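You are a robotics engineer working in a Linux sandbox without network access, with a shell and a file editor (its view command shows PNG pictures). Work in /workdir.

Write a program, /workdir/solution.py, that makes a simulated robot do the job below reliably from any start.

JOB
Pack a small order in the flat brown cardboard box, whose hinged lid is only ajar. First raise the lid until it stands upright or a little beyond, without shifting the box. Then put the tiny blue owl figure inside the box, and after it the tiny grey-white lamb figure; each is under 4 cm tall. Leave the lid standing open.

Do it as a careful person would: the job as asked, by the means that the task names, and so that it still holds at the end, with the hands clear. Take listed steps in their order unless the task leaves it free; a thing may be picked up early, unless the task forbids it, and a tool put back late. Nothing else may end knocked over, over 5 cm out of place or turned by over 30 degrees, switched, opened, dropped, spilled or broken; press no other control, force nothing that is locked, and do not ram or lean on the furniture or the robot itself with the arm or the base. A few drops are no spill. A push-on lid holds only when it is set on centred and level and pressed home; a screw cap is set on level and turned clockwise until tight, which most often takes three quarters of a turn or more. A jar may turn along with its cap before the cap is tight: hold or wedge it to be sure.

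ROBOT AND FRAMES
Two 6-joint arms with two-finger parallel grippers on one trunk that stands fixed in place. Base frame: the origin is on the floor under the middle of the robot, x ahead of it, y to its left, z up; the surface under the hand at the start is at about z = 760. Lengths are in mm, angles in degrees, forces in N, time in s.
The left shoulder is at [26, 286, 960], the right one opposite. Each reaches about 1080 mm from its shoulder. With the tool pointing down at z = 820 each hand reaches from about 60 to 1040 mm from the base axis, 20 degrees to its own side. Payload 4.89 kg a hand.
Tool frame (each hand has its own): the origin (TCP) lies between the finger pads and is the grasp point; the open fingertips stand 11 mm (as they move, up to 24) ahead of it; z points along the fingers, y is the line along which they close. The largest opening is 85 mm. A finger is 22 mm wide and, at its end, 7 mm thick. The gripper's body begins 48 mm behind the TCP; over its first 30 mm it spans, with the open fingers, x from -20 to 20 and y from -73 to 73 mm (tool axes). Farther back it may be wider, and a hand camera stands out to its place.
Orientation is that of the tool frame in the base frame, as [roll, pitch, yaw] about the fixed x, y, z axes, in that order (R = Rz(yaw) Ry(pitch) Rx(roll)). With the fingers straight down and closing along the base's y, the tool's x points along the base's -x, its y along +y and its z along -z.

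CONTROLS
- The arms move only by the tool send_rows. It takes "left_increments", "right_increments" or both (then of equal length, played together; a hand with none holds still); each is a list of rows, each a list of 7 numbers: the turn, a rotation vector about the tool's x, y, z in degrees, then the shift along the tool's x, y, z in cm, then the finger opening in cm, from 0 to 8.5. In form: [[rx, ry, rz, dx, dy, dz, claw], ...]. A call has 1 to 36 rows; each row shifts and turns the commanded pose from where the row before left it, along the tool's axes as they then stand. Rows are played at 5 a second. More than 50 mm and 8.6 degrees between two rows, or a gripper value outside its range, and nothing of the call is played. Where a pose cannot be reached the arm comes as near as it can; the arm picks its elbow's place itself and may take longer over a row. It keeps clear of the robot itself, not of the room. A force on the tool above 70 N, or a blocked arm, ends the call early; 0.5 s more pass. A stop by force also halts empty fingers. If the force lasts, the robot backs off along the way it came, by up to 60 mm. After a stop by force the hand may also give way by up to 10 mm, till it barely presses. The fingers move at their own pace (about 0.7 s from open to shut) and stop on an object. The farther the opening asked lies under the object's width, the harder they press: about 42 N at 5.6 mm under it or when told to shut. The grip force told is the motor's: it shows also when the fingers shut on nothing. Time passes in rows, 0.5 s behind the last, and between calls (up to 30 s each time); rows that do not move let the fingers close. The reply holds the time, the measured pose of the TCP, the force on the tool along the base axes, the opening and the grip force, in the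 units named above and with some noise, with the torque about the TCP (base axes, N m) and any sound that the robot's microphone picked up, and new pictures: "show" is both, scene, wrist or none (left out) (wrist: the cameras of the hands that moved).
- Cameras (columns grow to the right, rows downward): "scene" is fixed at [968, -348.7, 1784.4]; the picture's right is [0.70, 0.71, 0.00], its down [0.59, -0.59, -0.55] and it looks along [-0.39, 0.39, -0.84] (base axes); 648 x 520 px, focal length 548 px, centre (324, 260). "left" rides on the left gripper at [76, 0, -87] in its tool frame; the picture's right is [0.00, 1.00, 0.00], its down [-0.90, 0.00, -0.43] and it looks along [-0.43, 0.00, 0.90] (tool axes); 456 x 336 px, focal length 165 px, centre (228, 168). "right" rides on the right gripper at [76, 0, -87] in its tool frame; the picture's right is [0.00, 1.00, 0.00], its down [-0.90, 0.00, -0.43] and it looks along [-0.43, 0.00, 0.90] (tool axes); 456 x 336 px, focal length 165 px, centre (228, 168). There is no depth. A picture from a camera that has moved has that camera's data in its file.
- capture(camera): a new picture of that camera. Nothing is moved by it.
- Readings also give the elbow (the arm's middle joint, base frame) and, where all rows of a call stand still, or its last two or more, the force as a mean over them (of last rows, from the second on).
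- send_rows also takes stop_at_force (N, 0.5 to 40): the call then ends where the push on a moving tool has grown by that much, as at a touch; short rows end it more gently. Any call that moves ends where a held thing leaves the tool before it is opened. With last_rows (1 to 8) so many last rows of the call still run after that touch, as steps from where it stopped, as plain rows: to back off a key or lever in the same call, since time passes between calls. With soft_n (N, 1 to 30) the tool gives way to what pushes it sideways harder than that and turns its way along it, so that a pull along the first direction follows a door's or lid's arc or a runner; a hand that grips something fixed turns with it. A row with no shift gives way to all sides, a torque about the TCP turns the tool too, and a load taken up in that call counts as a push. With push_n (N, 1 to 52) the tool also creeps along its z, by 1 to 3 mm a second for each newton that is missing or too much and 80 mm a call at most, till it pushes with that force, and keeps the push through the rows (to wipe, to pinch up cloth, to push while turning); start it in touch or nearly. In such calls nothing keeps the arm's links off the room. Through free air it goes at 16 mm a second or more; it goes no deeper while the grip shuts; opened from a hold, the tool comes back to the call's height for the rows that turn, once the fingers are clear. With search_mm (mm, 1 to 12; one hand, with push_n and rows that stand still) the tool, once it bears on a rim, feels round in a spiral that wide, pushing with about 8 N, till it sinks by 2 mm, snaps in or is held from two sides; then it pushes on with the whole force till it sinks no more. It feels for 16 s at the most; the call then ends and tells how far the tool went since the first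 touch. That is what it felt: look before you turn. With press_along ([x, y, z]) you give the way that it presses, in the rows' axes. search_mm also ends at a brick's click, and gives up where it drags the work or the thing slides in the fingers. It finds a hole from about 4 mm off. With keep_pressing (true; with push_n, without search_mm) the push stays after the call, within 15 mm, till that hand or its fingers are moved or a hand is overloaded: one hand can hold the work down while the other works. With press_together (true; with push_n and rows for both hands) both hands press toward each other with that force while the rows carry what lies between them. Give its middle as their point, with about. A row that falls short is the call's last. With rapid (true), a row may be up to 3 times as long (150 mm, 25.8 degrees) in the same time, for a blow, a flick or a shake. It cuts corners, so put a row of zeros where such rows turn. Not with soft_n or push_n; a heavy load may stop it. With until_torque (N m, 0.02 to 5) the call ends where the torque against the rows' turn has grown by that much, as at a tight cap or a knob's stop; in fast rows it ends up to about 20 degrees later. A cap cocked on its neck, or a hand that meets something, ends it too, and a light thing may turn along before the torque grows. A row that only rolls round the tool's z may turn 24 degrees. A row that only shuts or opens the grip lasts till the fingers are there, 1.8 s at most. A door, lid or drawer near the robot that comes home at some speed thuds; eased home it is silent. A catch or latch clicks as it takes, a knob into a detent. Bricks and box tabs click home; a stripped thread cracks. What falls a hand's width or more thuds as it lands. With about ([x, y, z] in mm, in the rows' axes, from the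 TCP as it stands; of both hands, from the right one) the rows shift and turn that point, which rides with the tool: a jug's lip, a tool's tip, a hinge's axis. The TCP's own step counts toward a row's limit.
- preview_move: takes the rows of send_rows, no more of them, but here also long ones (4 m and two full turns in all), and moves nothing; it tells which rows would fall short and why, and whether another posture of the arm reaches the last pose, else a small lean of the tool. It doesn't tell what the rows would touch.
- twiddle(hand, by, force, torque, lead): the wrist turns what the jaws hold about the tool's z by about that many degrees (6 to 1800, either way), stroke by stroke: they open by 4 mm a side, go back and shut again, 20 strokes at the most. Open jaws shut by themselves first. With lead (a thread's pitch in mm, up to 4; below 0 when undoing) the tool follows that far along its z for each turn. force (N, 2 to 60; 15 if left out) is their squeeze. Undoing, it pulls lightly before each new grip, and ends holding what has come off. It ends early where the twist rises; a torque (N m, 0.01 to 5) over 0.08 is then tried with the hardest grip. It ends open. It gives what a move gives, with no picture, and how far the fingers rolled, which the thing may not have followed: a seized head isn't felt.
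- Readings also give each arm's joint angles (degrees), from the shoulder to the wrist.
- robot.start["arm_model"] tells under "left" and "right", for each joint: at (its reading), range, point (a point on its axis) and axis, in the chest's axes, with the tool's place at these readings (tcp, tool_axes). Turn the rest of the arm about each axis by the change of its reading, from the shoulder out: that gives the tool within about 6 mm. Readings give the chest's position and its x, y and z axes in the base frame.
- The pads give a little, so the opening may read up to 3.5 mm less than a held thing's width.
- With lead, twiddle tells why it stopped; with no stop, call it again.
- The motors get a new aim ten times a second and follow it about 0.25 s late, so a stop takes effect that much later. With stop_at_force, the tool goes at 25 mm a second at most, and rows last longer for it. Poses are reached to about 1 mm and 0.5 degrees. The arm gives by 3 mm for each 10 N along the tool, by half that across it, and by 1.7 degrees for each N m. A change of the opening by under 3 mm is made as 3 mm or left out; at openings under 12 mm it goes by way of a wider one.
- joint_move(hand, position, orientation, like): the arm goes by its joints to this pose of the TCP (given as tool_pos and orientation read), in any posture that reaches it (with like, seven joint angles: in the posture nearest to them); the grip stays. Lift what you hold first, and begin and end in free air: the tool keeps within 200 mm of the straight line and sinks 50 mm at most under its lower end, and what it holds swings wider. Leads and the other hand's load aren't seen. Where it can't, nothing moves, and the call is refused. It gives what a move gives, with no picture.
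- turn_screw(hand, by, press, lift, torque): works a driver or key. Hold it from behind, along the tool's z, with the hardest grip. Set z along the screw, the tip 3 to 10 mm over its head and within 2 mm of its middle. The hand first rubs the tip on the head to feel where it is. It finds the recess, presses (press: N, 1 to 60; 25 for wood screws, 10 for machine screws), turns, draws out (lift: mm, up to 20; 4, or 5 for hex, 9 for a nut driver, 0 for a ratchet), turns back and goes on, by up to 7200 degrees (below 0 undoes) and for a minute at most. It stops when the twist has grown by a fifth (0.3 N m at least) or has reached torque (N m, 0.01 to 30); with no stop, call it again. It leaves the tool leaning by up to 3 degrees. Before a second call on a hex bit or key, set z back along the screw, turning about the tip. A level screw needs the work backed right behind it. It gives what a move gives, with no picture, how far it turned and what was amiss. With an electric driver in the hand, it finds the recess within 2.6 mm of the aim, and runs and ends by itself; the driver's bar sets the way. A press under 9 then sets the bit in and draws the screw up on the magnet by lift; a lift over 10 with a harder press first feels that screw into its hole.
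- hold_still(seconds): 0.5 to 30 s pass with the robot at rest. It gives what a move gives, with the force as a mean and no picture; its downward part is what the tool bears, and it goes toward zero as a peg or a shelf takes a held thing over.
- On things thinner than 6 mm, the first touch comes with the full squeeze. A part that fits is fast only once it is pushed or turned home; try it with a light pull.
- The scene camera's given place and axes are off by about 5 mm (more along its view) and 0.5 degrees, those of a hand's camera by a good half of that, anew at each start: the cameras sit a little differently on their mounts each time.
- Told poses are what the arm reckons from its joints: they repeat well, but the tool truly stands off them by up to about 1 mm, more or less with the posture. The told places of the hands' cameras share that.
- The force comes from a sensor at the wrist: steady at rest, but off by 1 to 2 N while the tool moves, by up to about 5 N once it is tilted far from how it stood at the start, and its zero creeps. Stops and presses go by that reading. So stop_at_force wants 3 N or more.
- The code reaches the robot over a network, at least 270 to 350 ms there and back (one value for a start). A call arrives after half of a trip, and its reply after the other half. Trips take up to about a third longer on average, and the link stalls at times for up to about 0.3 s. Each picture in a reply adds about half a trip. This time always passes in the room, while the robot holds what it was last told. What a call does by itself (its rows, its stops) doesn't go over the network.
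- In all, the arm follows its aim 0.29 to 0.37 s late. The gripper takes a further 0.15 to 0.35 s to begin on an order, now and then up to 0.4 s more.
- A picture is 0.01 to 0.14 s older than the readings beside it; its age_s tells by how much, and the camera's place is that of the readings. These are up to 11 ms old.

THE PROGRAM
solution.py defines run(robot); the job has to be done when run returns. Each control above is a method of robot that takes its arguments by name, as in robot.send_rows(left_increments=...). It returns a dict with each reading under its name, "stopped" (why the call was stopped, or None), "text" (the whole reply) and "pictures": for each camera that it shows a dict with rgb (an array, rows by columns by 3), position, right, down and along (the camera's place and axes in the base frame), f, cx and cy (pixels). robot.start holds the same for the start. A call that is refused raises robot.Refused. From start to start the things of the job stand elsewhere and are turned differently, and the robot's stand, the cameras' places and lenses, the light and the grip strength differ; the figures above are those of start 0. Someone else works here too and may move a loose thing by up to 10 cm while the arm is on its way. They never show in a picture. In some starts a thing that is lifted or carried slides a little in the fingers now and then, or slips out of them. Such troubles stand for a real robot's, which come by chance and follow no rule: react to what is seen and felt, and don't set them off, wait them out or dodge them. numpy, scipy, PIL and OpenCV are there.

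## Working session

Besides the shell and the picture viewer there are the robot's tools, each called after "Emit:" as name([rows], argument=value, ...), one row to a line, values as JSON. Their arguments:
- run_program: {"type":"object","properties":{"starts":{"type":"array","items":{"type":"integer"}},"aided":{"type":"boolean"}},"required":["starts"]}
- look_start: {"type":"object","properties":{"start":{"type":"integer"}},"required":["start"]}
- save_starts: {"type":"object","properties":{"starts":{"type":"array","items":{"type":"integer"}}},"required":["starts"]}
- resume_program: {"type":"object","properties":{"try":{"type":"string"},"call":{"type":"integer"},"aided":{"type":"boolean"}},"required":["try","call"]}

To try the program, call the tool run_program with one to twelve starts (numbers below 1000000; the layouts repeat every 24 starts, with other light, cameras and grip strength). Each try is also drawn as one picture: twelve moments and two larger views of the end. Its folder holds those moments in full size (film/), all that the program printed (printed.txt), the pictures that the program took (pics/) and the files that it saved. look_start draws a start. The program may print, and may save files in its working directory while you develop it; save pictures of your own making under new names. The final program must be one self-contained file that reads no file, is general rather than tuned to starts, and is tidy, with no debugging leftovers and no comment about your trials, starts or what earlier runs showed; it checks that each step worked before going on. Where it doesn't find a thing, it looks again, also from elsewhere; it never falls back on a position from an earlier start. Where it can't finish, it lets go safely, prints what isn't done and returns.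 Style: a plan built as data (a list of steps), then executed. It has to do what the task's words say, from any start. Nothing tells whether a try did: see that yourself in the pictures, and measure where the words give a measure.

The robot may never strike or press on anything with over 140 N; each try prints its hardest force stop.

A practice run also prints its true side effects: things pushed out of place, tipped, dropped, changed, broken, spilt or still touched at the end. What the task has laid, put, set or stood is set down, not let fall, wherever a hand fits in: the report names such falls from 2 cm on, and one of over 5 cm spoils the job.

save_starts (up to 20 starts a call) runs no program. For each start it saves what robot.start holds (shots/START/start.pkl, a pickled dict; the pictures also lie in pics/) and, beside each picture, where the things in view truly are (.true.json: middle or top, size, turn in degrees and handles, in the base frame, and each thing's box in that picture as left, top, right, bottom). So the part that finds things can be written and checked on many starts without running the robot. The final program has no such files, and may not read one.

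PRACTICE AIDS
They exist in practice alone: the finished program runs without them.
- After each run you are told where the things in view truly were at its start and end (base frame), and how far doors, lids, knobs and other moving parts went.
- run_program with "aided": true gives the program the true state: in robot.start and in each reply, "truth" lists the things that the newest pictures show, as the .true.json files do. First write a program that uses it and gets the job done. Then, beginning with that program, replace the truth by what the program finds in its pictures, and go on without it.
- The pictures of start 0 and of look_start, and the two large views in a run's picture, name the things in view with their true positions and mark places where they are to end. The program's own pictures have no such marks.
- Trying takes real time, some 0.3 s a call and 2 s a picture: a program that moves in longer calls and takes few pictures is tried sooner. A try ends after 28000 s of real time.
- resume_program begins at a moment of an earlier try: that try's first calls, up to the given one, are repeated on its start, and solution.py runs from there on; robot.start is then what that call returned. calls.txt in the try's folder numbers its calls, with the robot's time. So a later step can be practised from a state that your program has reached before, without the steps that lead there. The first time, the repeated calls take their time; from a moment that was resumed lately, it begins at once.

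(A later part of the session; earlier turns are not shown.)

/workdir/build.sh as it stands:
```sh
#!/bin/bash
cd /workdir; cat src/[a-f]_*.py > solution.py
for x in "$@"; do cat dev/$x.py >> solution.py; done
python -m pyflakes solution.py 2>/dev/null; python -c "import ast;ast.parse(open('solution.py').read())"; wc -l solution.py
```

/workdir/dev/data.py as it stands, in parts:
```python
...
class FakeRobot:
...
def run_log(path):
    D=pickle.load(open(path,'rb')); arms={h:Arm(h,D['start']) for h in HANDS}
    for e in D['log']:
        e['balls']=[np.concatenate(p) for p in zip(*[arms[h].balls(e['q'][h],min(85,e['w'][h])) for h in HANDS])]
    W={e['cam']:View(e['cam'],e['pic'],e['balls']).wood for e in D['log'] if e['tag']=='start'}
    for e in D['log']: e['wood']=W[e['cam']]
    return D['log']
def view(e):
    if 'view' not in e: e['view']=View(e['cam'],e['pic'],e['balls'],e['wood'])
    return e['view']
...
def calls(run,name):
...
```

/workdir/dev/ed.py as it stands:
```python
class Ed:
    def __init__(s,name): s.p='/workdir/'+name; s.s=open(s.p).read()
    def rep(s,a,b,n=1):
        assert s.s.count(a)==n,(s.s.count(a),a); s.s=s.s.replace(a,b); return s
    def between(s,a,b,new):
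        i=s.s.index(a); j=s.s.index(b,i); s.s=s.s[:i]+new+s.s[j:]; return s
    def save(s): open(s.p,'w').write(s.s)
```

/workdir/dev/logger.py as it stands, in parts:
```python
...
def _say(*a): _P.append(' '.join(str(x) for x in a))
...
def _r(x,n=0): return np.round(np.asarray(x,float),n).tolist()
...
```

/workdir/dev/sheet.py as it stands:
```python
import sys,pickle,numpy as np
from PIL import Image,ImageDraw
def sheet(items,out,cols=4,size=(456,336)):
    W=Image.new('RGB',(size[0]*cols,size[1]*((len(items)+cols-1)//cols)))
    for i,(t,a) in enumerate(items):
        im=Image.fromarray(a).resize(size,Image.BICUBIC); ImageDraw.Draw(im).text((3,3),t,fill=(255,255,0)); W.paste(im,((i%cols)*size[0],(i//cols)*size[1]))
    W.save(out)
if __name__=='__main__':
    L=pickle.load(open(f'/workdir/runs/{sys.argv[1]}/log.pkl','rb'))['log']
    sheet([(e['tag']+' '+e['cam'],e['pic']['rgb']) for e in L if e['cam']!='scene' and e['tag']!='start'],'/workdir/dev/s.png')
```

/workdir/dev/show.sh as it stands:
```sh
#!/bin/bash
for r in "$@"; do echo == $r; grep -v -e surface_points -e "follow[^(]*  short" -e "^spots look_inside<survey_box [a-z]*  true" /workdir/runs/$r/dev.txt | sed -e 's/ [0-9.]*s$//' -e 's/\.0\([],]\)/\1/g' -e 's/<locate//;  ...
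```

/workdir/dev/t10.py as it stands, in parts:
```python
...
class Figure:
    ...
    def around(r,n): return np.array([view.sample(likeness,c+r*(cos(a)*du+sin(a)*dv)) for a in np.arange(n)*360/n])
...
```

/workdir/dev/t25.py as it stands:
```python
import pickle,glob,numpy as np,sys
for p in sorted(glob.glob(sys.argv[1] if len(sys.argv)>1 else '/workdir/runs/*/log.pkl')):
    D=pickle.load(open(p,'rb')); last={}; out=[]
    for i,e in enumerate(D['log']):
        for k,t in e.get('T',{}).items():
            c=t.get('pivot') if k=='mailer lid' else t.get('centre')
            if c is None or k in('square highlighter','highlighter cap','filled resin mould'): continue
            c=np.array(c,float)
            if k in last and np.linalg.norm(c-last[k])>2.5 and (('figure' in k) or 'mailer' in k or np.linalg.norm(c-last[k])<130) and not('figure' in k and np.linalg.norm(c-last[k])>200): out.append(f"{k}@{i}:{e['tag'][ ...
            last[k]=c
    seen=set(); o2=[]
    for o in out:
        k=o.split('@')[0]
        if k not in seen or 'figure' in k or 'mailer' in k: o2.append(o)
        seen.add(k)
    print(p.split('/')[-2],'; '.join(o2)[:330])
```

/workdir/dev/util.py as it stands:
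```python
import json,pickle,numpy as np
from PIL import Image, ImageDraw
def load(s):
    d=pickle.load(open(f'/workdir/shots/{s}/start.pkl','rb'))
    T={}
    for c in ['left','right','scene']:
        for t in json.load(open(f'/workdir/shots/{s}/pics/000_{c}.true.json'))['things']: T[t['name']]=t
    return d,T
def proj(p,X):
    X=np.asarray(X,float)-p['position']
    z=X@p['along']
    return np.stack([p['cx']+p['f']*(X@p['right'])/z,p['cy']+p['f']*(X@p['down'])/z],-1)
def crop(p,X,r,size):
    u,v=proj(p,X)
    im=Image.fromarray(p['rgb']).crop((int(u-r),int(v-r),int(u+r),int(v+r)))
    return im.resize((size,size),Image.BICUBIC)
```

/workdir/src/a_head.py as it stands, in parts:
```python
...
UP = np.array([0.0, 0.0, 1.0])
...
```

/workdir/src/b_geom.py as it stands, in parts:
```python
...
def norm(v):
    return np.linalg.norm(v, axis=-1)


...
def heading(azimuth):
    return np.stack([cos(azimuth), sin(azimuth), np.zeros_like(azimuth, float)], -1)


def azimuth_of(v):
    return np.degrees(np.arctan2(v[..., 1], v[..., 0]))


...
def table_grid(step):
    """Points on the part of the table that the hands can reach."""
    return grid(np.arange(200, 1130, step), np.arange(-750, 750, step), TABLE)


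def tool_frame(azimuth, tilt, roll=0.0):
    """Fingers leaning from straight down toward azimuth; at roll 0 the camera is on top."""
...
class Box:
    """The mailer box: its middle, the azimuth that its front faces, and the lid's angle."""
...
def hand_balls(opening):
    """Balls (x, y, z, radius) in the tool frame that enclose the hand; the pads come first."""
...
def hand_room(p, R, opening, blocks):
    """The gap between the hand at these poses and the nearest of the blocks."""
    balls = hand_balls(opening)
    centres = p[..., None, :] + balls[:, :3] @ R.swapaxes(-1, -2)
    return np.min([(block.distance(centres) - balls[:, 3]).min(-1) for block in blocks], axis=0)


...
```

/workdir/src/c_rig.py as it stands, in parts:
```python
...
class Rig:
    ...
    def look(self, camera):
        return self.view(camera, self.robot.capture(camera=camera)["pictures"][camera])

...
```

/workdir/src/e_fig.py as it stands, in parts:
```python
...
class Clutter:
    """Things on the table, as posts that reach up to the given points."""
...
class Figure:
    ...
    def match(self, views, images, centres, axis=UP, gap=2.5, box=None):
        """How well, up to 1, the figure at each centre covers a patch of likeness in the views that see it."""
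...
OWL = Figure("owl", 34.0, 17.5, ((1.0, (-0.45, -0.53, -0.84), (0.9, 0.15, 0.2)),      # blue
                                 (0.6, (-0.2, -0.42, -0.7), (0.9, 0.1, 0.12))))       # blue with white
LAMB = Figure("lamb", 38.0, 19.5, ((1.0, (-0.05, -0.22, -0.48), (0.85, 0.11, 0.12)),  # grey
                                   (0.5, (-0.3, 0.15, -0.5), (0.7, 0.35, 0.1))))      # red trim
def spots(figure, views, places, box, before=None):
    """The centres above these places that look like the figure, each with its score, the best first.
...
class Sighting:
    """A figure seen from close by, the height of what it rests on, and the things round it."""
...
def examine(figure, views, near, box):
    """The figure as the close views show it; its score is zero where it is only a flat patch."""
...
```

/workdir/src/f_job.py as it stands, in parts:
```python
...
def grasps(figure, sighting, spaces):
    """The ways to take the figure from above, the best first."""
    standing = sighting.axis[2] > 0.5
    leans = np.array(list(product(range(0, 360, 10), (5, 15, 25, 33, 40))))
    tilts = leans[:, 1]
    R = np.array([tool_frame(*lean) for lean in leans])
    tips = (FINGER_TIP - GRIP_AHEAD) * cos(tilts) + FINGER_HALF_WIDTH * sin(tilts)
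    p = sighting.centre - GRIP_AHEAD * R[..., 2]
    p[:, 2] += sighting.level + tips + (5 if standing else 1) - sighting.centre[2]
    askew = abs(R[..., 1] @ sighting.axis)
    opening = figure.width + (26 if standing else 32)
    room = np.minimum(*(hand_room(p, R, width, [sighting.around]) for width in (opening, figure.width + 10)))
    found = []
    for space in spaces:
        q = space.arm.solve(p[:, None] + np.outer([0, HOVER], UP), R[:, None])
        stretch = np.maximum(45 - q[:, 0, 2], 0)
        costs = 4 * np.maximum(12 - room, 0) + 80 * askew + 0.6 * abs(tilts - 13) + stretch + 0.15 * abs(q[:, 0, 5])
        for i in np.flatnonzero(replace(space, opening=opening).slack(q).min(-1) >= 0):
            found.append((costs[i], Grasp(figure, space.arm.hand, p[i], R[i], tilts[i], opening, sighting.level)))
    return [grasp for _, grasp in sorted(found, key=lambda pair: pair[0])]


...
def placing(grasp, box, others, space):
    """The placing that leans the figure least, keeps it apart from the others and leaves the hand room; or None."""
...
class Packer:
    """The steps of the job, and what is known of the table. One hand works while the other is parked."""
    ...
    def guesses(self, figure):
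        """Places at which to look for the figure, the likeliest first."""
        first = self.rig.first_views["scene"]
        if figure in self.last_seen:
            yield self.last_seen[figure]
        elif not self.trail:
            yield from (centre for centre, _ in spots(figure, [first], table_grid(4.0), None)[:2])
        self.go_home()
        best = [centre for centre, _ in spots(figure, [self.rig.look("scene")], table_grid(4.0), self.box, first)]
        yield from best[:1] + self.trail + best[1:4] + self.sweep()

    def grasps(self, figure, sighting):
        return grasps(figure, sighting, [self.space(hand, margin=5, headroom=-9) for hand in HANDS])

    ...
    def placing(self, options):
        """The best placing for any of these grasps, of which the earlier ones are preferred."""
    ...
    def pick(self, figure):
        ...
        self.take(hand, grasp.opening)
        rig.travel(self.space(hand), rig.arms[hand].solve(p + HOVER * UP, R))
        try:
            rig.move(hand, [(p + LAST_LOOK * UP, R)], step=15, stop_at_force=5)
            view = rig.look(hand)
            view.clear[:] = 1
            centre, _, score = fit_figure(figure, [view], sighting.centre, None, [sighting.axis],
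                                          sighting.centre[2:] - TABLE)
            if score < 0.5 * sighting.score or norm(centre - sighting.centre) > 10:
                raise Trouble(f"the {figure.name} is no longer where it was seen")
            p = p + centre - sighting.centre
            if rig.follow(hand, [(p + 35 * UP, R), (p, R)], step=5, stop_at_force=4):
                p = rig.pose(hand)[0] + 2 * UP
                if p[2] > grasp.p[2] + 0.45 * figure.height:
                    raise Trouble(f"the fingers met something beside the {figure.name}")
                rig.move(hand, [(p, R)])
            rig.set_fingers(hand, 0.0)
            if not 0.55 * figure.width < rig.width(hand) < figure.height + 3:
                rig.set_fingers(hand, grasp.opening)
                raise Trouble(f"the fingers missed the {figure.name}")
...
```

Emit:
run_program(starts=[50,51,53,49,55,57], aided=true)

```text
start 50: the program ran to its end; ended at 446 s after 191 calls; force stops 0; side effects: none; picture: runs/011_start50/film.png
truly, at the start (base frame, mm): mailer lid middle [426.0, -73.0, 857.0], turned to 23.6 degrees (shut 0.0, open 115.0); owl figure middle [869.0, 132.0, 777.0], turned -148.0 degrees; mailer box top [426.0, -71.0, 762.0], turned -10.0 degrees; lamb figure middle [1035.0, 130.0, 779.0], turned -152.0 degrees; mailer box middle [426.0, -71.0, 790.0], turned -10.0 degrees; postal scale middle [610.0, -310.0, 769.0], turned -90.0 degrees
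truly, at the end (base frame, mm): mailer lid middle [444.0, 29.0, 914.0], turned to 101.0 degrees (shut 0.0, open 115.0); owl figure middle [388.0, -80.0, 780.0], turned -57.0 degrees; mailer box top [426.0, -71.0, 762.0], turned -10.0 degrees; lamb figure middle [456.0, -92.0, 782.0], turned -32.0 degrees; mailer box middle [426.0, -71.0, 790.0], turned -10.0 degrees; postal scale middle [610.0, -310.0, 769.0], turned -90.0 degrees
truly, parts that move: mailer lid turns from 0 (shut) to 115 (open) degrees: 23.6 at the start, 23.6 to 101 on the way, 101 at the end; postal scale tare button slides from 0 (shut) to 2 (open) mm: -0 at the start, -0 to -0 on the way, -0 at the end; mesh zip pouch zip slider slides from 0 (shut) to 181 (open) mm: 0 at the start, 0 to 0 on the way, -0 at the end; mesh zip pouch flap turns from 0 (shut) to 40 (open) degrees: -0 at the start, -0 to -0 on the way, -0 at the end; flamingo pencil pouch flap turns from 0 (shut) to 40 (open) degrees: -0 at the start, -0 to -0 on the way, -0 at the end; flamingo pencil pouch zip slider slides from 0 (shut) to 209 (open) mm: 0 at the start, 0 to 0 on the way, 0 at the end; small spray bottle trigger turns from 0 (shut) to 20 (open) degrees: -0 at the start, -0 to -0 on the way, -0 at the end; start key slides from 0 (shut) to 2 (open) mm: -0 at the start, -0 to -0 on the way, -0 at the end
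The order is packed.

start 51: the program ran to its end; ended at 282 s after 117 calls; force stops 0; side effects: none; picture: runs/011_start51/film.png
truly, at the start (base frame, mm): mailer lid middle [446.0, -87.0, 857.0], turned to 23.6 degrees (shut 0.0, open 115.0); owl figure middle [869.0, 132.0, 777.0], turned -148.0 degrees; lamb figure middle [1019.0, 147.0, 779.0], turned 163.0 degrees; flamingo pencil pouch flap middle [640.0, 272.0, 773.0], turned to -0.0 degrees (shut 0.0, open 40.0); mailer box middle [447.0, -85.0, 790.0], turned -29.0 degrees; postal scale middle [610.0, -310.0, 769.0], turned -90.0 degrees; gem painting kit middle [717.0, 211.0, 770.0], turned -90.0 degrees; postal scale tare button middle [524.0, -365.0, 779.0], slid to -0.0 (shut 0.0, open 2.0); flamingo pencil pouch zip slider middle [696.0, 369.0, 785.0], slid to 0.0 (shut 0.0, open 209.0); wrapped leopard purse middle [702.0, 338.0, 772.0], turned -90.0 degrees; satin pouch middle [761.0, 230.0, 762.0], turned -90.0 degrees
truly, at the end (base frame, mm): mailer lid middle [496.0, 3.0, 914.0], turned to 100.7 degrees (shut 0.0, open 115.0); owl figure middle [465.0, -118.0, 780.0], turned -97.0 degrees; mailer box top [447.0, -85.0, 762.0], turned -29.0 degrees; lamb figure middle [408.0, -96.0, 782.0], turned -147.0 degrees; flamingo pencil pouch flap middle [640.0, 272.0, 773.0], turned to -0.0 degrees (shut 0.0, open 40.0); mailer box middle [447.0, -85.0, 790.0], turned -29.0 degrees; postal scale middle [610.0, -310.0, 769.0], turned -90.0 degrees; gem painting kit middle [717.0, 211.0, 770.0], turned -90.0 degrees; postal scale tare button middle [524.0, -365.0, 779.0], slid to -0.0 (shut 0.0, open 2.0); flamingo pencil pouch zip slider middle [696.0, 369.0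, 785.0], slid to 0.0 (shut 0.0, open 209.0); wrapped leopard purse middle [702.0, 338.0, 772.0], turned -90.0 degrees; satin pouch middle [761.0, 230.0, 762.0], turned -90.0 degrees
truly, parts that move: mailer lid turns from 0 (shut) to 115 (open) degrees: 23.6 at the start, 23.6 to 100.7 on the way, 100.7 at the end; flamingo pencil pouch flap turns from 0 (shut) to 40 (open) degrees: -0 at the start, -0 to -0 on the way, -0 at the end; postal scale tare button slides from 0 (shut) to 2 (open) mm: -0 at the start, -0 to -0 on the way, -0 at the end; flamingo pencil pouch zip slider slides from 0 (shut) to 209 (open) mm: 0 at the start, 0 to 0 on the way, 0 at the end; mesh zip pouch flap turns from 0 (shut) to 40 (open) degrees: -0 at the start, -0 to -0 on the way, -0 at the end; small spray bottle trigger turns from 0 (shut) to 20 (open) degrees: -0 at the start, -0 to -0 on the way, -0 at the end; mesh zip pouch zip slider slides from 0 (shut) to 181 (open) mm: 0 at the start, 0 to 0 on the way, 0 at the end; notebook cover turns from 0 (shut) to 180 (open) degrees: 180 at the start, 180 to 180 on the way, 180 at the end
The order is packed.

start 53: the program ran to its end; ended at 371 s after 153 calls; force stops 0; side effects: none; picture: runs/011_start53/film.png
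truly, at the start (base frame, mm): mailer lid middle [360.0, -98.0, 857.0], turned to 23.6 degrees (shut 0.0, open 115.0); owl figure middle [869.0, 82.0, 777.0], turned -148.0 degrees; lamb figure middle [985.0, -11.0, 779.0], turned -135.0 degrees; flamingo pencil pouch flap middle [640.0, 222.0, 773.0], turned to -0.0 degrees (shut 0.0, open 40.0); gem painting kit middle [717.0, 160.0, 770.0], turned -90.0 degrees; wrapped leopard purse middle [702.0, 288.0, 772.0], turned -90.0 degrees; square highlighter middle [691.0, 338.0, 767.0], turned 88.0 degrees; square highlighter middle [681.0, 350.0, 767.0], turned 87.0 degrees; toy brick box middle [659.0, 398.0, 775.0], turned -170.0 degrees
truly, at the end (base frame, mm): mailer lid middle [453.0, -55.0, 914.0], turned to 100.4 degrees (shut 0.0, open 115.0); owl figure middle [351.0, -76.0, 780.0], turned -178.0 degrees; mailer box top [362.0, -97.0, 762.0], turned -65.0 degrees; lamb figure middle [385.0, -118.0, 782.0], turned 157.0 degrees; flamingo pencil pouch flap middle [640.0, 222.0, 773.0], turned to -0.0 degrees (shut 0.0, open 40.0); gem painting kit middle [717.0, 160.0, 770.0], turned -90.0 degrees; wrapped leopard purse middle [702.0, 288.0, 772.0], turned -90.0 degrees; square highlighter middle [691.0, 338.0, 767.0], turned 88.0 degrees; square highlighter middle [681.0, 350.0, 767.0], turned 87.0 degrees; toy brick box middle [659.0, 398.0, 775.0], turned -170.0 degrees
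truly, parts that move: mailer lid turns from 0 (shut) to 115 (open) degrees: 23.6 at the start, 23.6 to 100.4 on the way, 100.4 at the end; flamingo pencil pouch flap turns from 0 (shut) to 40 (open) degrees: -0 at the start, -0 to -0 on the way, -0 at the end; postal scale tare button slides from 0 (shut) to 2 (open) mm: -0 at the start, -0 to -0 on the way, -0 at the end; mesh zip pouch flap turns from 0 (shut) to 40 (open) degrees: -0 at the start, -0 to -0 on the way, -0 at the end; small spray bottle trigger turns from 0 (shut) to 20 (open) degrees: -0 at the start, -0 to -0 on the way, -0 at the end; mesh zip pouch zip slider slides from 0 (shut) to 181 (open) mm: 0 at the start, 0 to 0 on the way, 0 at the end; start key slides from 0 (shut) to 2 (open) mm: -0 at the start, -0 to -0 on the way, -0 at the end; curing lamp tray slides from 0 (shut) to 115 (open) mm: 0 at the start, 0 to 0 on the way, 0 at the end
Trouble while trying to put the owl in the box: the owl is no longer where it was seen
The order is packed.

start 49: the program ran to its end; ended at 371 s after 161 calls; force stops 0; side effects: none; picture: runs/011_start49/film.png
truly, at the start (base frame, mm): mailer lid middle [337.0, -70.0, 857.0], turned to 23.6 degrees (shut 0.0, open 115.0); owl figure middle [869.0, 32.0, 777.0], turned -148.0 degrees; lamb figure middle [902.0, -90.0, 779.0], turned -145.0 degrees
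truly, at the end (base frame, mm): mailer lid middle [432.0, -23.0, 914.0], turned to 102.6 degrees (shut 0.0, open 115.0); owl figure middle [325.0, -47.0, 780.0], turned -104.0 degrees; mailer box top [339.0, -69.0, 762.0], turned -64.0 degrees; lamb figure middle [323.0, -112.0, 772.0], turned 129.0 degrees
truly, parts that move: mailer lid turns from 0 (shut) to 115 (open) degrees: 23.6 at the start, 23.6 to 102.6 on the way, 102.6 at the end; postal scale tare button slides from 0 (shut) to 2 (open) mm: -0 at the start, -0 to -0 on the way, -0 at the end; flamingo pencil pouch flap turns from 0 (shut) to 40 (open) degrees: -0 at the start, -0 to -0 on the way, -0 at the end; mesh zip pouch flap turns from 0 (shut) to 40 (open) degrees: -0 at the start, -0 to -0 on the way, -0 at the end; small spray bottle trigger turns from 0 (shut) to 20 (open) degrees: -0 at the start, -0 to -0 on the way, -0 at the end; mesh zip pouch zip slider slides from 0 (shut) to 181 (open) mm: 0 at the start, 0 to 0 on the way, 0 at the end; start key slides from 0 (shut) to 2 (open) mm: -0 at the start, -0 to -0 on the way, -0 at the end
Trouble while trying to put the lamb in the box: the right arm was stopped: stopped in row 19 (right hand): the held thing left the tool; the commanded pose is now the measured one
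The lamb has slipped out of the fingers.
The order is packed.

start 55: the program ran to its end; ended at 284 s after 119 calls; force stops 0; side effects: none; picture: runs/011_start55/film.png
truly, at the start (base frame, mm): mailer lid middle [320.0, -65.0, 857.0], turned to 23.6 degrees (shut 0.0, open 115.0); owl figure middle [869.0, 32.0, 777.0], turned -148.0 degrees; lamb figure middle [1010.0, -89.0, 779.0], turned -141.0 degrees; postal scale middle [610.0, -410.0, 769.0], turned -90.0 degrees; postal scale tare button middle [524.0, -465.0, 779.0], slid to -0.0 (shut 0.0, open 2.0); mailer box middle [318.0, -65.0, 790.0], turned 95.0 degrees
truly, at the end (base frame, mm): mailer lid middle [217.0, -73.0, 914.0], turned to 100.9 degrees (shut 0.0, open 115.0); owl figure middle [323.0, -32.0, 780.0], turned -8.0 degrees; mailer box top [318.0, -65.0, 762.0], turned 95.0 degrees; lamb figure middle [312.0, -128.0, 782.0], turned 59.0 degrees; postal scale middle [610.0, -410.0, 769.0], turned -90.0 degrees; postal scale tare button middle [524.0, -465.0, 779.0], slid to -0.0 (shut 0.0, open 2.0); mailer box middle [318.0, -65.0, 790.0], turned 95.0 degrees
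truly, parts that move: mailer lid turns from 0 (shut) to 115 (open) degrees: 23.6 at the start, 23.6 to 100.9 on the way, 100.9 at the end; postal scale tare button slides from 0 (shut) to 2 (open) mm: -0 at the start, -0 to -0 on the way, -0 at the end; flamingo pencil pouch flap turns from 0 (shut) to 40 (open) degrees: -0 at the start, -0 to -0 on the way, -0 at the end; mesh zip pouch flap turns from 0 (shut) to 40 (open) degrees: -0 at the start, -0 to -0 on the way, -0 at the end; small spray bottle trigger turns from 0 (shut) to 20 (open) degrees: -0 at the start, -0 to -0 on the way, -0 at the end; mesh zip pouch zip slider slides from 0 (shut) to 181 (open) mm: 0 at the start, 0 to 0 on the way, 0 at the end; start key slides from 0 (shut) to 2 (open) mm: -0 at the start, -0 to -0 on the way, -0 at the end; curing lamp tray slides from 0 (shut) to 115 (open) mm: 0 at the start, 0 to 0 on the way, 0 at the end
The order is packed.

start 57: the program ran to its end; ended at 370 s after 154 calls; force stops 0; side effects: none; picture: runs/011_start57/film.png
truly, at the start (base frame, mm): mailer lid middle [389.0, -163.0, 857.0], turned to 23.6 degrees (shut 0.0, open 115.0); owl figure middle [919.0, -18.0, 777.0], turned -148.0 degrees; mailer box top [387.0, -164.0, 762.0], turned 108.0 degrees; lamb figure middle [925.0, -176.0, 779.0], turned 127.0 degrees; postal scale middle [660.0, -460.0, 769.0], turned -90.0 degrees; postal scale tare button middle [574.0, -515.0, 779.0], slid to -0.0 (shut 0.0, open 2.0); mailer box middle [387.0, -164.0, 790.0], turned 108.0 degrees; flamingo pencil pouch flap middle [690.0, 122.0, 773.0], turned to -0.0 degrees (shut 0.0, open 40.0)
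truly, at the end (base frame, mm): mailer lid middle [291.0, -195.0, 914.0], turned to 100.9 degrees (shut 0.0, open 115.0); owl figure middle [362.0, -143.0, 780.0], turned -9.0 degrees; mailer box top [387.0, -164.0, 762.0], turned 108.0 degrees; lamb figure middle [403.0, -195.0, 782.0], turned -142.0 degrees; postal scale middle [660.0, -460.0, 769.0], turned -90.0 degrees; postal scale tare button middle [574.0, -515.0, 779.0], slid to -0.0 (shut 0.0, open 2.0); mailer box middle [387.0, -164.0, 790.0], turned 108.0 degrees; flamingo pencil pouch flap middle [690.0, 122.0, 773.0], turned to -0.0 degrees (shut 0.0, open 40.0)
truly, parts that move: mailer lid turns from 0 (shut) to 115 (open) degrees: 23.6 at the start, 23.6 to 100.9 on the way, 100.9 at the end; postal scale tare button slides from 0 (shut) to 2 (open) mm: -0 at the start, -0 to -0 on the way, -0 at the end; flamingo pencil pouch flap turns from 0 (shut) to 40 (open) degrees: -0 at the start, -0 to -0 on the way, -0 at the end; flamingo pencil pouch zip slider slides from 0 (shut) to 209 (open) mm: 0 at the start, 0 to 0 on the way, 0 at the end; mesh zip pouch flap turns from 0 (shut) to 40 (open) degrees: -0 at the start, -0 to -0 on the way, -0 at the end; mesh zip pouch zip slider slides from 0 (shut) to 181 (open) mm: 0 at the start, 0 to 0 on the way, 0 at the end; small spray bottle trigger turns from 0 (shut) to 20 (open) degrees: -0 at the start, -0 to -0 on the way, -0 at the end; start key slides from 0 (shut) to 2 (open) mm: -0 at the start, -0 to -0 on the way, -0 at the end
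Trouble while trying to put the owl in the box: the fingers met something beside the owl
The order is packed.
```

```bash
cd /workdir; dev/show.sh 011_start50 011_start53 011_start49 011_start57 | grep -v -e refit_box -e "^shut" -e box_shift | cut -c1-150; python dev/t25.py '/workdir/runs/011*/log.pkl'
```

```text
== 011_start50
spots guesses owl 0.88@[864, 134, 768] 0.57@[716, 430, 768] 0.54@[720, 394, 790] true [869, 132, 777] tilt 0
spots locate owl 0.78@[868, 130, 768] 0.48@[784, 230, 778] 0.44@[772, 326, 768] true [869, 132, 777] tilt 0
fit_figure locate owl [866.9, 129.5, 777.7] axis [0, 0, 1] 0.67 true [869, 132, 777] tilt 0
examine locate [866.9, 129.5, 776.4] score 0.67 level 760.0 n 1685
placing left tilt 15 az 0.0 [864.3, 129.5, 791] -> ([388, -90, 793], 90, 23.0) room 13.0
fit_figure pick owl [866.5, 133.6, 776.4] axis [0, 0, 1] 0.88 true [869, 132, 777] tilt 0
placing left tilt 15 az 0.0 [863.9, 133.6, 791] -> ([388, -90, 793], 90, 23.0) room 13.0
follow carry STOP short [-1.2, -0.3, 15.2] w 16.8
spots look_inside owl 0.88@[382, -78, 778] true [388, -80, 780] tilt 0
spots look_inside lamb 0.28@[384, -69, 790] true [1035, 130, 779] tilt 0
spots guesses lamb 0.69@[948, -266, 790] 0.66@[856, 410, 768] 0.60@[612, 746, 790] true [1035, 130, 779] tilt 0
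spots locate lamb 0.43@[964, -326, 768] 0.40@[964, -266, 768] 0.37@[788, -314, 768] true [1035, 130, 779] tilt 0
fit_figure locate lamb [953.8, -269.5, 792.9] axis [0, 1, 0] 0.20 true [1035, 130, 779] tilt 0
examine locate [953.8, -269.5, 793.3] score 0.20 level 760.0 n 7933
spots locate lamb 0.82@[720, 486, 768] 0.47@[796, 250, 768] 0.40@[944, 442, 768] true [1035, 130, 779] tilt 0
fit_figure locate lamb [719.8, 487.2, 762.6] axis [0, 0, 1] 0.59 true [1035, 130, 779] tilt 0
examine locate [719.8, 487.2, 762.4] score 0.00 level 760.0 n 3266
fit_figure locate lamb [866, 407.7, 773.2] axis [0, 1, 0] 0.26 true [1035, 130, 779] tilt 0
examine locate [866, 407.7, 772.6] score 0.00 level 762.8 n 1230
spots guesses lamb 1.41@[376, -66, 768] 0.71@[868, 414, 768] 0.71@[956, -262, 790] true [1035, 130, 779] tilt 0
spots locate lamb 0.38@[380, -86, 768] 0.31@[184, -218, 768] true [1035, 130, 779] tilt 0
spots locate lamb 0.74@[720, 486, 768] 0.44@[796, 250, 768] 0.41@[944, 442, 768] true [1035, 130, 779] tilt 0
spots locate lamb 0.41@[948, -266, 790] 0.39@[960, -322, 790] 0.36@[776, -350, 768] true [1035, 130, 779] tilt 0
spots locate lamb 1.11@[1036, 130, 778] 0.50@[932, 118, 790] 0.45@[1052, 194, 768] true [1035, 130, 779] tilt 0
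fit_figure locate lamb [1034.4, 130.8, 783] axis [0, 0, 1] 0.89 true [1035, 130, 779] tilt 0
examine locate [1034.4, 130.8, 782.2] score 0.89 level 760.0 n 2582
placing left tilt 33 az -40.0 [1030.2, 134.3, 791.1] -> ([455, -94, 793], 80, 25.0) room 11.0
fit_figure pick lamb [1034.7, 130.7, 782.2] axis [0, 0, 1] 0.94 true [1035, 130, 779] tilt 0
placing left tilt 33 az -40.0 [1030.6, 134.2, 791.1] -> ([455, -94, 793], 80, 25.0) room 11.0
follow carry STOP short [0.1, -0.6, 16.3] w 20.4
spots look_inside owl 0.93@[383, -78, 778] true [388, -80, 780] tilt 0
spots look_inside lamb 0.98@[454, -88, 778] 0.28@[385, -69, 790] 0.23@[379, -86, 790] true [456, -92, 782] tilt 0
cpu 105
== 011_start53
spots guesses owl 1.08@[868, 78, 778] 0.41@[768, 418, 768] 0.39@[864, 174, 768] true [869, 82, 777] tilt 0
spots locate owl 0.66@[872, 78, 768] 0.48@[792, 178, 768] 0.45@[856, 138, 778] true [869, 82, 777] tilt 0
fit_figure locate owl [873.7, 78.4, 774.3] axis [0, 0, 1] 0.67 true [869, 82, 777] tilt 0
examine locate [873.7, 78.4, 775.5] score 0.67 level 760.0 n 2095
placing left tilt 5 az 10.0 [872.8, 78.2, 789.9] -> ([344, -74, 792], -30, 5.0) room 14.0
fit_figure pick owl [863.5, 81.4, 775.5] axis [0, 0, 1] 0.84 true [869, 82, 777] tilt 0
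spots locate owl 0.65@[870, 82, 768] 0.50@[786, 182, 768] 0.47@[690, 242, 768] true [869, 82, 777] tilt 0
fit_figure locate owl [867.3, 79.3, 775.4] axis [0, 0, 1] 0.73 true [869, 82, 777] tilt 0
examine locate [867.3, 79.3, 778.7] score 0.73 level 761.7 n 2331
placing left tilt 5 az 0.0 [866.4, 79.3, 791.6] -> ([347, -74, 792], -30, 5.0) room 14.0
fit_figure pick owl [865.3, 82, 778.7] axis [0, 0, 1] 0.79 true [869, 82, 777] tilt 0
placing left tilt 5 az 0.0 [864.4, 82, 791.6] -> ([347, -74, 792], -30, 5.0) room 14.0
follow carry STOP short [-0.3, -0.5, 16.8] w 16.7
spots look_inside owl 0.90@[349, -78, 778] true [351, -76, 780] tilt 0
spots look_inside lamb 0.25@[357, -74, 790] true [985, -11, 779] tilt 0
spots guesses lamb 1.23@[984, -14, 778] 0.63@[864, 358, 790] 0.61@[628, 358, 768] true [985, -11, 779] tilt 0
spots locate lamb 1.20@[988, -10, 778] 0.50@[824, 46, 778] 0.48@[788, -66, 768] true [985, -11, 779] tilt 0
fit_figure locate lamb [985.2, -10.1, 783.2] axis [0, 0, 1] 0.90 true [985, -11, 779] tilt 0
examine locate [985.2, -10.1, 783.7] score 0.90 level 760.2 n 1009
placing right tilt 33 az 50.0 [981.7, -14.2, 791.3] -> ([385, -118, 793], -20, 25.0) room 15.0
fit_figure pick lamb [984.6, -9.6, 783.7] axis [0, 0, 1] 0.93 true [985, -11, 779] tilt 0
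placing right tilt 33 az 50.0 [981.1, -13.7, 791.3] -> ([385, -118, 793], -20, 25.0) room 15.0
follow carry STOP short [0.1, -0.7, 16.4] w 18.7
spots look_inside owl 0.94@[353, -74, 778] true [351, -76, 780] tilt 0
spots look_inside lamb 0.97@[382, -117, 790] 0.24@[342, -79, 778] 0.24@[360, -68, 778] true [385, -118, 782] tilt 0
cpu 87
== 011_start49
spots guesses owl 0.74@[864, 18, 768] 0.50@[788, 158, 790] 0.38@[860, 170, 790] true [869, 32, 777] tilt 0
spots locate owl 0.62@[868, 30, 778] 0.44@[784, 126, 768] 0.36@[852, 90, 778] true [869, 32, 777] tilt 0
fit_figure locate owl [867.9, 31.7, 777.8] axis [0, 0, 1] 0.68 true [869, 32, 777] tilt 0
examine locate [867.9, 31.7, 776] score 0.68 level 760.0 n 2126
placing left tilt 15 az 10.0 [865.3, 31.3, 791] -> ([321, -50, 793], 40, 15.0) room 15.0
fit_figure pick owl [865.8, 30.5, 776] axis [0, 0, 1] 0.85 true [869, 32, 777] tilt 0
placing left tilt 15 az 10.0 [863.3, 30.1, 791] -> ([321, -50, 793], 40, 15.0) room 15.0
follow carry STOP short [0.2, 0.1, 15.9] w 17.6
spots look_inside owl 0.88@[325, -47, 790] true [325, -47, 780] tilt 0
spots look_inside lamb 0.33@[315, -48, 768] true [902, -90, 779] tilt 0
spots guesses lamb 1.04@[896, -82, 778] 0.79@[784, -654, 790] 0.76@[728, -650, 790] true [902, -90, 779] tilt 0
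spots locate lamb 1.23@[908, -94, 778] 0.57@[948, 18, 790] 0.39@[1032, -194, 790] true [902, -90, 779] tilt 0
fit_figure locate lamb [904.9, -93.7, 779.7] axis [0, 0, 1] 0.86 true [902, -90, 779] tilt 0
examine locate [904.9, -93.7, 781.2] score 0.86 level 760.0 n 663
placing right tilt 15 az 70.0 [904, -96.1, 791] -> ([359, -99, 793], 70, 15.0) room 15.0
fit_figure pick lamb [900.9, -89.1, 781.2] axis [0, 0, 1] 0.82 true [902, -90, 779] tilt 0
placing right tilt 15 az 70.0 [900, -91.5, 791] -> ([359, -99, 793], 70, 15.0) room 15.0
follow carry STOP short [102.3, -74.7, 45.8] w 0.0
spots look_inside owl 0.80@[330, -51, 778] true [325, -47, 780] tilt 0
spots look_inside lamb 0.34@[320, -50, 768] true [583, -288, 769] tilt 87
spots guesses lamb 1.69@[600, -250, 790] 0.77@[792, -670, 790] 0.76@[736, -666, 790] true [583, -288, 769] tilt 87
spots locate lamb 1.08@[584, -290, 768] 0.29@[704, -414, 768] 0.29@[788, -110, 768] true [583, -288, 769] tilt 87
fit_figure locate lamb [583.8, -290.7, 770.9] axis [-1, 0.3, 0] 0.53 true [583, -288, 769] tilt 87
examine locate [583.8, -290.7, 773.9] score 0.53 level 760.0 n 511
placing right tilt 15 az 170.0 [586.3, -291.2, 787] -> ([322, -111, 789], -130, 15.0) room 14.0
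fit_figure pick lamb [580.2, -289.6, 773.9] axis [-1, 0.3, 0] 0.62 true [583, -288, 769] tilt 87
follow pick STOP short [-0, 0.1, 7.2] w 51.1
placing right tilt 15 az 170.0 [582.7, -289.9, 796.2] -> ([323, -112, 798], -140, 15.0) room 17.0
follow carry STOP short [0.4, 0.1, 15] w 17.6
spots look_inside owl 0.84@[330, -50, 778] true [325, -47, 780] tilt 0
spots look_inside lamb 0.77@[320, -112, 790] 0.32@[320, -45, 778] true [323, -112, 772] tilt 87
cpu 87
== 011_start57
spots guesses owl 0.90@[908, -26, 768] 0.70@[828, 174, 790] 0.57@[900, 50, 778] true [919, -18, 777] tilt 0
spots locate owl 0.74@[920, -26, 768] 0.51@[836, 74, 768] 0.44@[824, 170, 768] true [919, -18, 777] tilt 0
fit_figure locate owl [918, -23.1, 775.2] axis [0, 0, 1] 0.76 true [919, -18, 777] tilt 0
examine locate [918, -23.1, 778.5] score 0.76 level 761.5 n 1474
placing left tilt 25 az -30.0 [914.4, -21, 792.9] -> ([390, -190, 793], -120, 25.0) room 18.0
fit_figure pick owl [915, -22.6, 778.5] axis [0, 0, 1] 0.91 true [919, -18, 777] tilt 0
follow pick STOP short [-0.1, 0.2, 21.1] w 43.7
spots locate owl 0.69@[914, -19, 768] 0.53@[830, 77, 768] 0.42@[734, 137, 778] true [919, -18, 777] tilt 0
fit_figure locate owl [913.7, -19.3, 774.6] axis [0, 0, 1] 0.74 true [919, -18, 777] tilt 0
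examine locate [913.7, -19.3, 779] score 0.74 level 762.0 n 2076
placing left tilt 25 az 20.0 [909.7, -20.7, 793.4] -> ([366, -143, 793], 160, 25.0) room 18.0
fit_figure pick owl [920.7, -23.4, 779] axis [0, 0, 1] 0.87 true [919, -18, 777] tilt 0
placing left tilt 25 az 20.0 [916.8, -24.9, 793.4] -> ([366, -143, 793], 160, 25.0) room 18.0
follow carry STOP short [0.1, -0.6, 17.3] w 17.3
spots look_inside owl 0.89@[363, -135, 778] true [362, -143, 780] tilt 0
spots guesses lamb 0.80@[912, -186, 768] 0.75@[768, 334, 768] 0.72@[992, -434, 790] true [925, -176, 779] tilt 0
spots locate lamb 1.20@[916, -178, 790] 0.57@[992, -26, 790] 0.47@[864, -66, 778] true [925, -176, 779] tilt 0
fit_figure locate lamb [920.7, -178.9, 784.4] axis [0, 0, 1] 0.90 true [925, -176, 779] tilt 0
examine locate [920.7, -178.9, 782.6] score 0.90 level 760.0 n 680
placing right tilt 25 az 60.0 [918.6, -182.5, 791.4] -> ([401, -195, 793], 150, 17.0) room 15.0
fit_figure pick lamb [924.1, -172.8, 782.6] axis [0, 0, 1] 0.76 true [925, -176, 779] tilt 0
placing right tilt 25 az 60.0 [922, -176.4, 791.4] -> ([401, -195, 793], 150, 17.0) room 15.0
follow carry STOP short [0.4, 0.2, 16.2] w 20.4
spots look_inside owl 0.90@[359, -142, 790] true [362, -143, 780] tilt 0
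spots look_inside lamb 0.98@[398, -196, 790] 0.24@[369, -142, 790] true [403, -195, 782] tilt 0
cpu 77
011_start49 owl figure@24:confirm_box< [0.0, 0.0, 74.0]; owl figure@28:survey_box [1.0, 3.0, -91.0]; lamb figure@43:confirm_box< [-1.0, 0.0, 75.0]; lamb figure@61:confirm_box< [-1.0, -2.0, 66.0]; lamb figure@65:survey_box [0.0, 0.0, -94.0]
011_start50 owl figure@24:confirm_box< [0.0, 1.0, 74.0]; owl figure@28:survey_box [0.0, 0.0, -94.0]; gel pen@43:locate<pick [-29.0, -17.0, -2.0]; lamb figure@76:confirm_box< [1.0, 0.0, 75.0]; lamb figure@80:survey_box [-1.0, -2.0, -91.0]
011_start51 owl figure@24:confirm_box< [0.0, 3.0, 74.0]; owl figure@28:survey_box [2.0, 0.0, -93.0]; lamb figure@43:confirm_box< [0.0, 2.0, 76.0]; lamb figure@47:survey_box [-1.0, -5.0, -94.0]
011_start53 owl figure@39:confirm_box< [0.0, 1.0, 74.0]; owl figure@43:survey_box [0.0, -1.0, -90.0]; lamb figure@58:confirm_box< [-2.0, 1.0, 76.0]; lamb figure@62:survey_box [-3.0, -2.0, -96.0]
011_start55 owl figure@24:confirm_box< [0.0, -1.0, 74.0]; owl figure@28:survey_box [0.0, 3.0, -94.0]; lamb figure@43:confirm_box< [1.0, -1.0, 76.0]; lamb figure@47:survey_box [1.0, -2.0, -94.0]
011_start57 owl figure@39:confirm_box< [2.0, -5.0, 74.0]; owl figure@43:survey_box [-1.0, -1.0, -91.0]; lamb figure@58:confirm_box< [-1.0, 1.0, 74.0]; lamb figure@62:survey_box [2.0, -1.0, -95.0]
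```

```bash
cd /workdir/dev; cat > t33.py <<'E'
from data import *
exec(compile(open('/workdir/src/f_job.py').read(),'f_job','exec'))
L=run_log('/workdir/runs/011_start57/log.pkl')
picks=[e for e in L if e['tag']=='pick']
print({k:(t.get('centre'),t.get('size')) for k,t in picks[0]['T'].items() if t.get('centre') and norm(np.array(t['centre'])-[919,-18,777])<130})
ims=[cv2.resize(view(e).rgb[60:280,110:346],None,fx=2,fy=2,interpolation=cv2.INTER_CUBIC) for e in picks[:2]]
who,(F,vs,near,box),T=calls('011_start57','examine')[0]
s=examine(F,vs,near,box); P=s.around.tree.data
im=np.zeros((440,472,3),np.uint8); c=np.array([919,-18.]); k=2.5
def px(p): return (int(236-(p[1]-c[1])*k),int(220-(p[0]-c[0])*k))
for p in P[np.argsort(P[:,2])]:
    h=np.clip((p[2]-760)/60,0,1); cv2.circle(im,px(p),5,(int(255*h),int(120),int(255*(1-h))),-1)
cv2.circle(im,px(c),22,(255,255,255),1)
R=tool_frame(-30,25); p=np.array([911.4,-20.5,792.9+21]); B=hand_balls(43.7)
for b in B[:18]: x=p+R@b[:3]; cv2.circle(im,px(x),int(b[3]*k),(0,255,0) if b[3]<10 else (255,255,0),1)
cv2.imwrite('s.png',np.hstack(ims+[im])[...,::-1]); print(P[:,2].max())
E
python t33.py; grep -n -i "stopped" /workdir/runs/011_start57/calls.txt | head; sed -n 40,52p /workdir/runs/011_start57/calls.txt | cut -c1-200
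```

```text
{'owl figure': ([919.0, -18.0, 777.0], [19.0, 17.0, 34.0]), 'mesh zip pouch flap': ([833.0, -78.0, 765.0], None), 'mesh zip pouch': ([834.0, -76.0, 763.0], [233.0, 166.0, 6.0]), 'rainbow slider bag': ([900.0, 100.0, 767.0], [164.0, 160.0, 12.0]), 'bottle charm': ([965.0, -19.0, 782.0], [8.0, 22.0, 9.0]), 'cherry charm card': ([974.0, -7.0, 782.0], [20.0, 30.0, 8.0]), 'footed bowl': ([974.0, -12.0, 780.0], [68.0, 66.0, 40.0]), 'word sticker sheet': ([969.0, 67.0, 765.0], [119.0, 113.0, 8.0])}
800.0
40 96.6 s send_rows
41 97.0 s capture
42 99.0 s send_rows
43 99.4 s capture
44 106.5 s send_rows
45 114.7 s send_rows
46 118.1 s send_rows
47 120.2 s send_rows
48 120.6 s capture
49 123.4 s send_rows
50 125.2 s send_rows
51 127.2 s send_rows
52 131.3 s send_rows
```

View /workdir/dev/s.png

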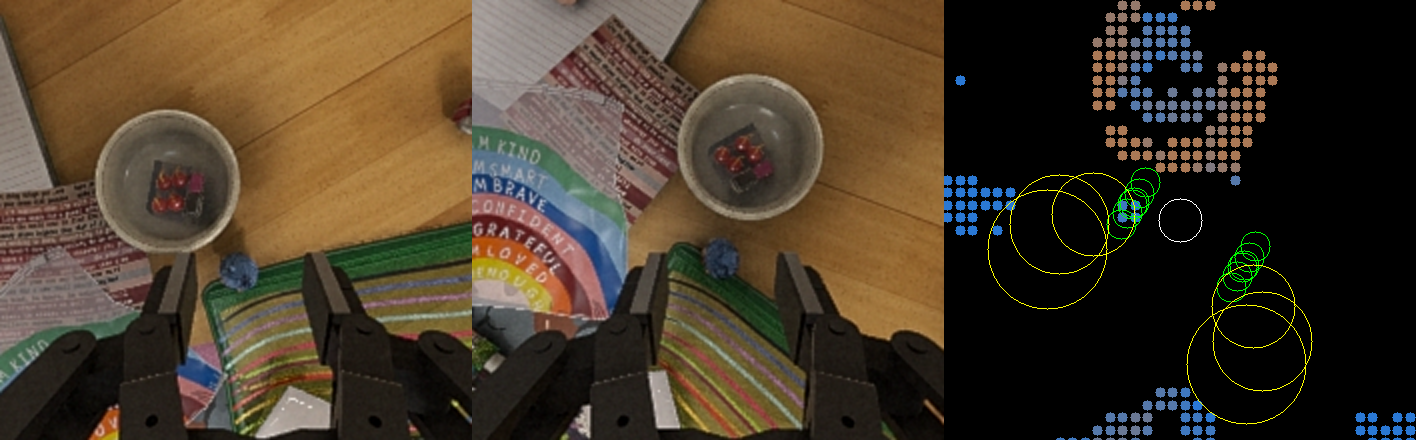

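```bash
cd /workdir/dev; cat > t34.py <<'E'
import re,glob,numpy as np
E={'owl':[],'lamb':[]}
for p in sorted(glob.glob('/workdir/runs/*/dev.txt')):
    last=None
    for l in open(p):
        m=re.match(r'fit_figure (\S+) (\w+) (\[.*?\]) axis .* true (\[.*?\]) tilt (\d+)',l)
        if not m: continue
        e=(np.array(eval(m[3]))-eval(m[4]))[:2]
        if m[1].startswith('locate'): last=e
        elif last is not None and np.hypot(*e)<20: E[m[2]].append(np.r_[last,e])
for k,a in E.items():
    a=np.array(a); print(k,len(a),'mean',a.mean(0).round(1),'diff max',np.sort(np.hypot(*(a[:,:2]-a[:,2:]).T))[-3:].round(1))
    for w in (0,0.3,0.5,0.7,1): d=np.hypot(*(a[:,:2]*(1-w)+a[:,2:]*w).T); print('  w',w,'rms',np.sqrt((d**2).mean()).round(1),'max',d.max().round(1))
E
python t34.py; cat > t35.py <<'E'
from data import *
exec(compile(open('/workdir/src/f_job.py').read(),'f_job','exec'))
from multiprocessing import Pool
RUNS=[os.path.basename(os.path.dirname(p)) for p in sorted(glob.glob('/workdir/runs/00[79]_*/log.pkl')+glob.glob('/workdir/runs/01*/log.pkl'))]
def job(r):
    who,(F,vs,near,box),T=calls(r,'examine')[0]
    return r,examine(F,vs,near,box),box,np.array(T['owl figure']['centre']),pickle.load(open(f'/workdir/runs/{r}/log.pkl','rb'))['start']
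if __name__=='__main__':
    with Pool(2) as p: R=p.map(job,RUNS)
    pickle.dump([(r,(s.centre,s.axis,s.score,s.level,s.around.tree.data),(b.x,b.y,b.facing,b.lid),c,st) for r,s,b,c,st in R],open('t35.pkl','wb'))
E
OMP_NUM_THREADS=1 python t35.py; cat > t36.py <<'E'
from data import *
exec(compile(open('/workdir/src/f_job.py').read(),'f_job','exec'))
d0,_=load(0); out=[]
for r,s,b,c,st in pickle.load(open('t35.pkl','rb')):
    job=Packer(FakeRobot({**st,'pictures':d0['pictures']})); job.box=Box(*b); cl=Clutter(); cl.tree=cKDTree(s[4]); sg=Sighting(*s[:4],cl)
    best={}
    for g in job.grasps(OWL,sg): best.setdefault((g.hand,g.tilt),g)
    g=job.placing(best.values()).grasp
    bowl=c+[55,6,0]; P=np.array(list(product((-11,0,11),[k*(g.opening/2+t) for k in (-1,1) for t in (0,7)],range(-20,25,4))),float)@g.R.T+g.p+(c-sg.centre)*[1,1,0]
    gap=np.hypot(norm((P-bowl)[:,:2])-34,np.maximum(P[:,2]-800,0)*0)[P[:,2]<802].min()
    out.append(f'{r[-2:]}:{g.hand[0]}{g.tilt}@{azimuth_of(g.R[:,2]):.0f}={gap:.0f}')
print(*out)
E
python t36.py
```

```text
owl 32 mean [-0.5 -1.2 -2.2 -1.3] diff max [ 7.9  8.1 10.6]
  w 0 rms 3.8 max 8.0
  w 0.3 rms 3.2 max 7.9
  w 0.5 rms 3.2 max 7.7
  w 0.7 rms 3.4 max 7.7
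  w 1 rms 4.1 max 7.6
lamb 27 mean [-0.2 -0.5 -0.8  0. ] diff max [6.1 7.  7.1]
  w 0 rms 3.6 max 6.4
  w 0.3 rms 3.2 max 6.0
  w 0.5 rms 3.0 max 6.1
  w 0.7 rms 3.0 max 6.2
  w 1 rms 3.3 max 6.5
14:l15@0=10 t3:l15@10=11 31:l15@10=11 34:l15@10=11 35:l25@10=9 36:l15@0=10 39:l15@0=10 40:l15@10=11 41:l15@0=10 42:l5@0=12 43:l25@20=5 44:l15@0=10 45:l15@10=11 46:l15@10=11 47:l15@10=11 49:l15@10=11 50:l15@0=10 51:l25@10=9 53:l5@10=13 55:l15@10=11 57:l25@-30=0
```

```bash
cd /workdir; python - <<'E'
import sys; sys.path.insert(0,'dev')
from ed import Ed
e=Ed('src/f_job.py')
e.rep('''    room = np.minimum(*(hand_room(p, R, width, [sighting.around]) for width in (opening, figure.width + 10)))
''','''    # What is still in the way with the hand raised is tall enough to block it, and counts for more.
    crowding = sum(weight * np.maximum(14 - hand_room(p + lift * UP, R, width, [sighting.around]), 0)
                   for lift, weight in ((0, 1), (18, 3)) for width in (opening, figure.width + 10))
''')
e.rep("costs = 4 * np.maximum(12 - room, 0) + 80 * askew","costs = crowding + 80 * askew")
e.rep('''norm(centre - sighting.centre) > 10:''','''norm(centre - sighting.centre) > 14:''')
e.rep('''            p = p + centre - sighting.centre
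''','''            p = p + (centre - sighting.centre) / 2
''')
e.rep('''        best = [centre for centre, _ in spots(figure, [self.rig.look("scene")], table_grid(4.0), self.box, first)]
''','''        best = [centre for centre, _ in spots(figure, [self.rig.look("scene")], table_grid(4.0), self.box, first)
                if all(norm(centre - other) > 40 for other in self.packed.values())]
''')
e.save()
E
cd dev; python t36.py
```

```text
14:l15@0=10 t3:l15@10=11 31:l5@0=12 34:l15@10=11 35:r15@0=10 36:l15@0=10 39:l15@0=10 40:l15@10=11 41:l15@0=10 42:l5@-170=12 43:l15@10=11 44:l15@0=10 45:l15@10=11 46:l15@10=11 47:l5@10=13 49:l15@10=11 50:l15@0=10 51:l25@10=9 53:l5@10=13 55:l15@10=11 57:l25@0=8
```

```bash
cd /workdir; cat > dev/mover.py <<'E'


# ======== dev: falsify estimates once, as if things had been moved
_done=set(); _rng=np.random.default_rng(1)
def _off(self,d):
    rng=np.random.default_rng(int(abs(self.rig.first_views['scene'].position.sum())*10)+len(_done)); return heading(rng.uniform(0,360))*d
_loc=Packer.locate
def _locate(self,F):
    s=_loc(self,F)
    if F is LAMB and 'lamb' not in _done:
        _done.add('lamb'); _say('FAKE lamb moved'); return replace(s,centre=s.centre+[-50,-45,0])
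    if F is OWL and 'box2' not in _done:
        _done.add('box2'); o=_off(self,70); self.box=replace(self.box,x=self.box.x+o[0],y=self.box.y+o[1]); _say('FAKE box moved',_r(o))
    return s
Packer.locate=_locate
_cb=Packer.confirm_box
def _confirm(self,tol):
    if 'box1' not in _done:
        _done.add('box1'); o=_off(self,50); self.box=replace(self.box,x=self.box.x+o[0],y=self.box.y+o[1]); _say('FAKE box moved',_r(o))
    return _cb(self,tol)
Packer.confirm_box=_confirm
E
./build.sh logger mover
```

```text
1429 solution.py
```

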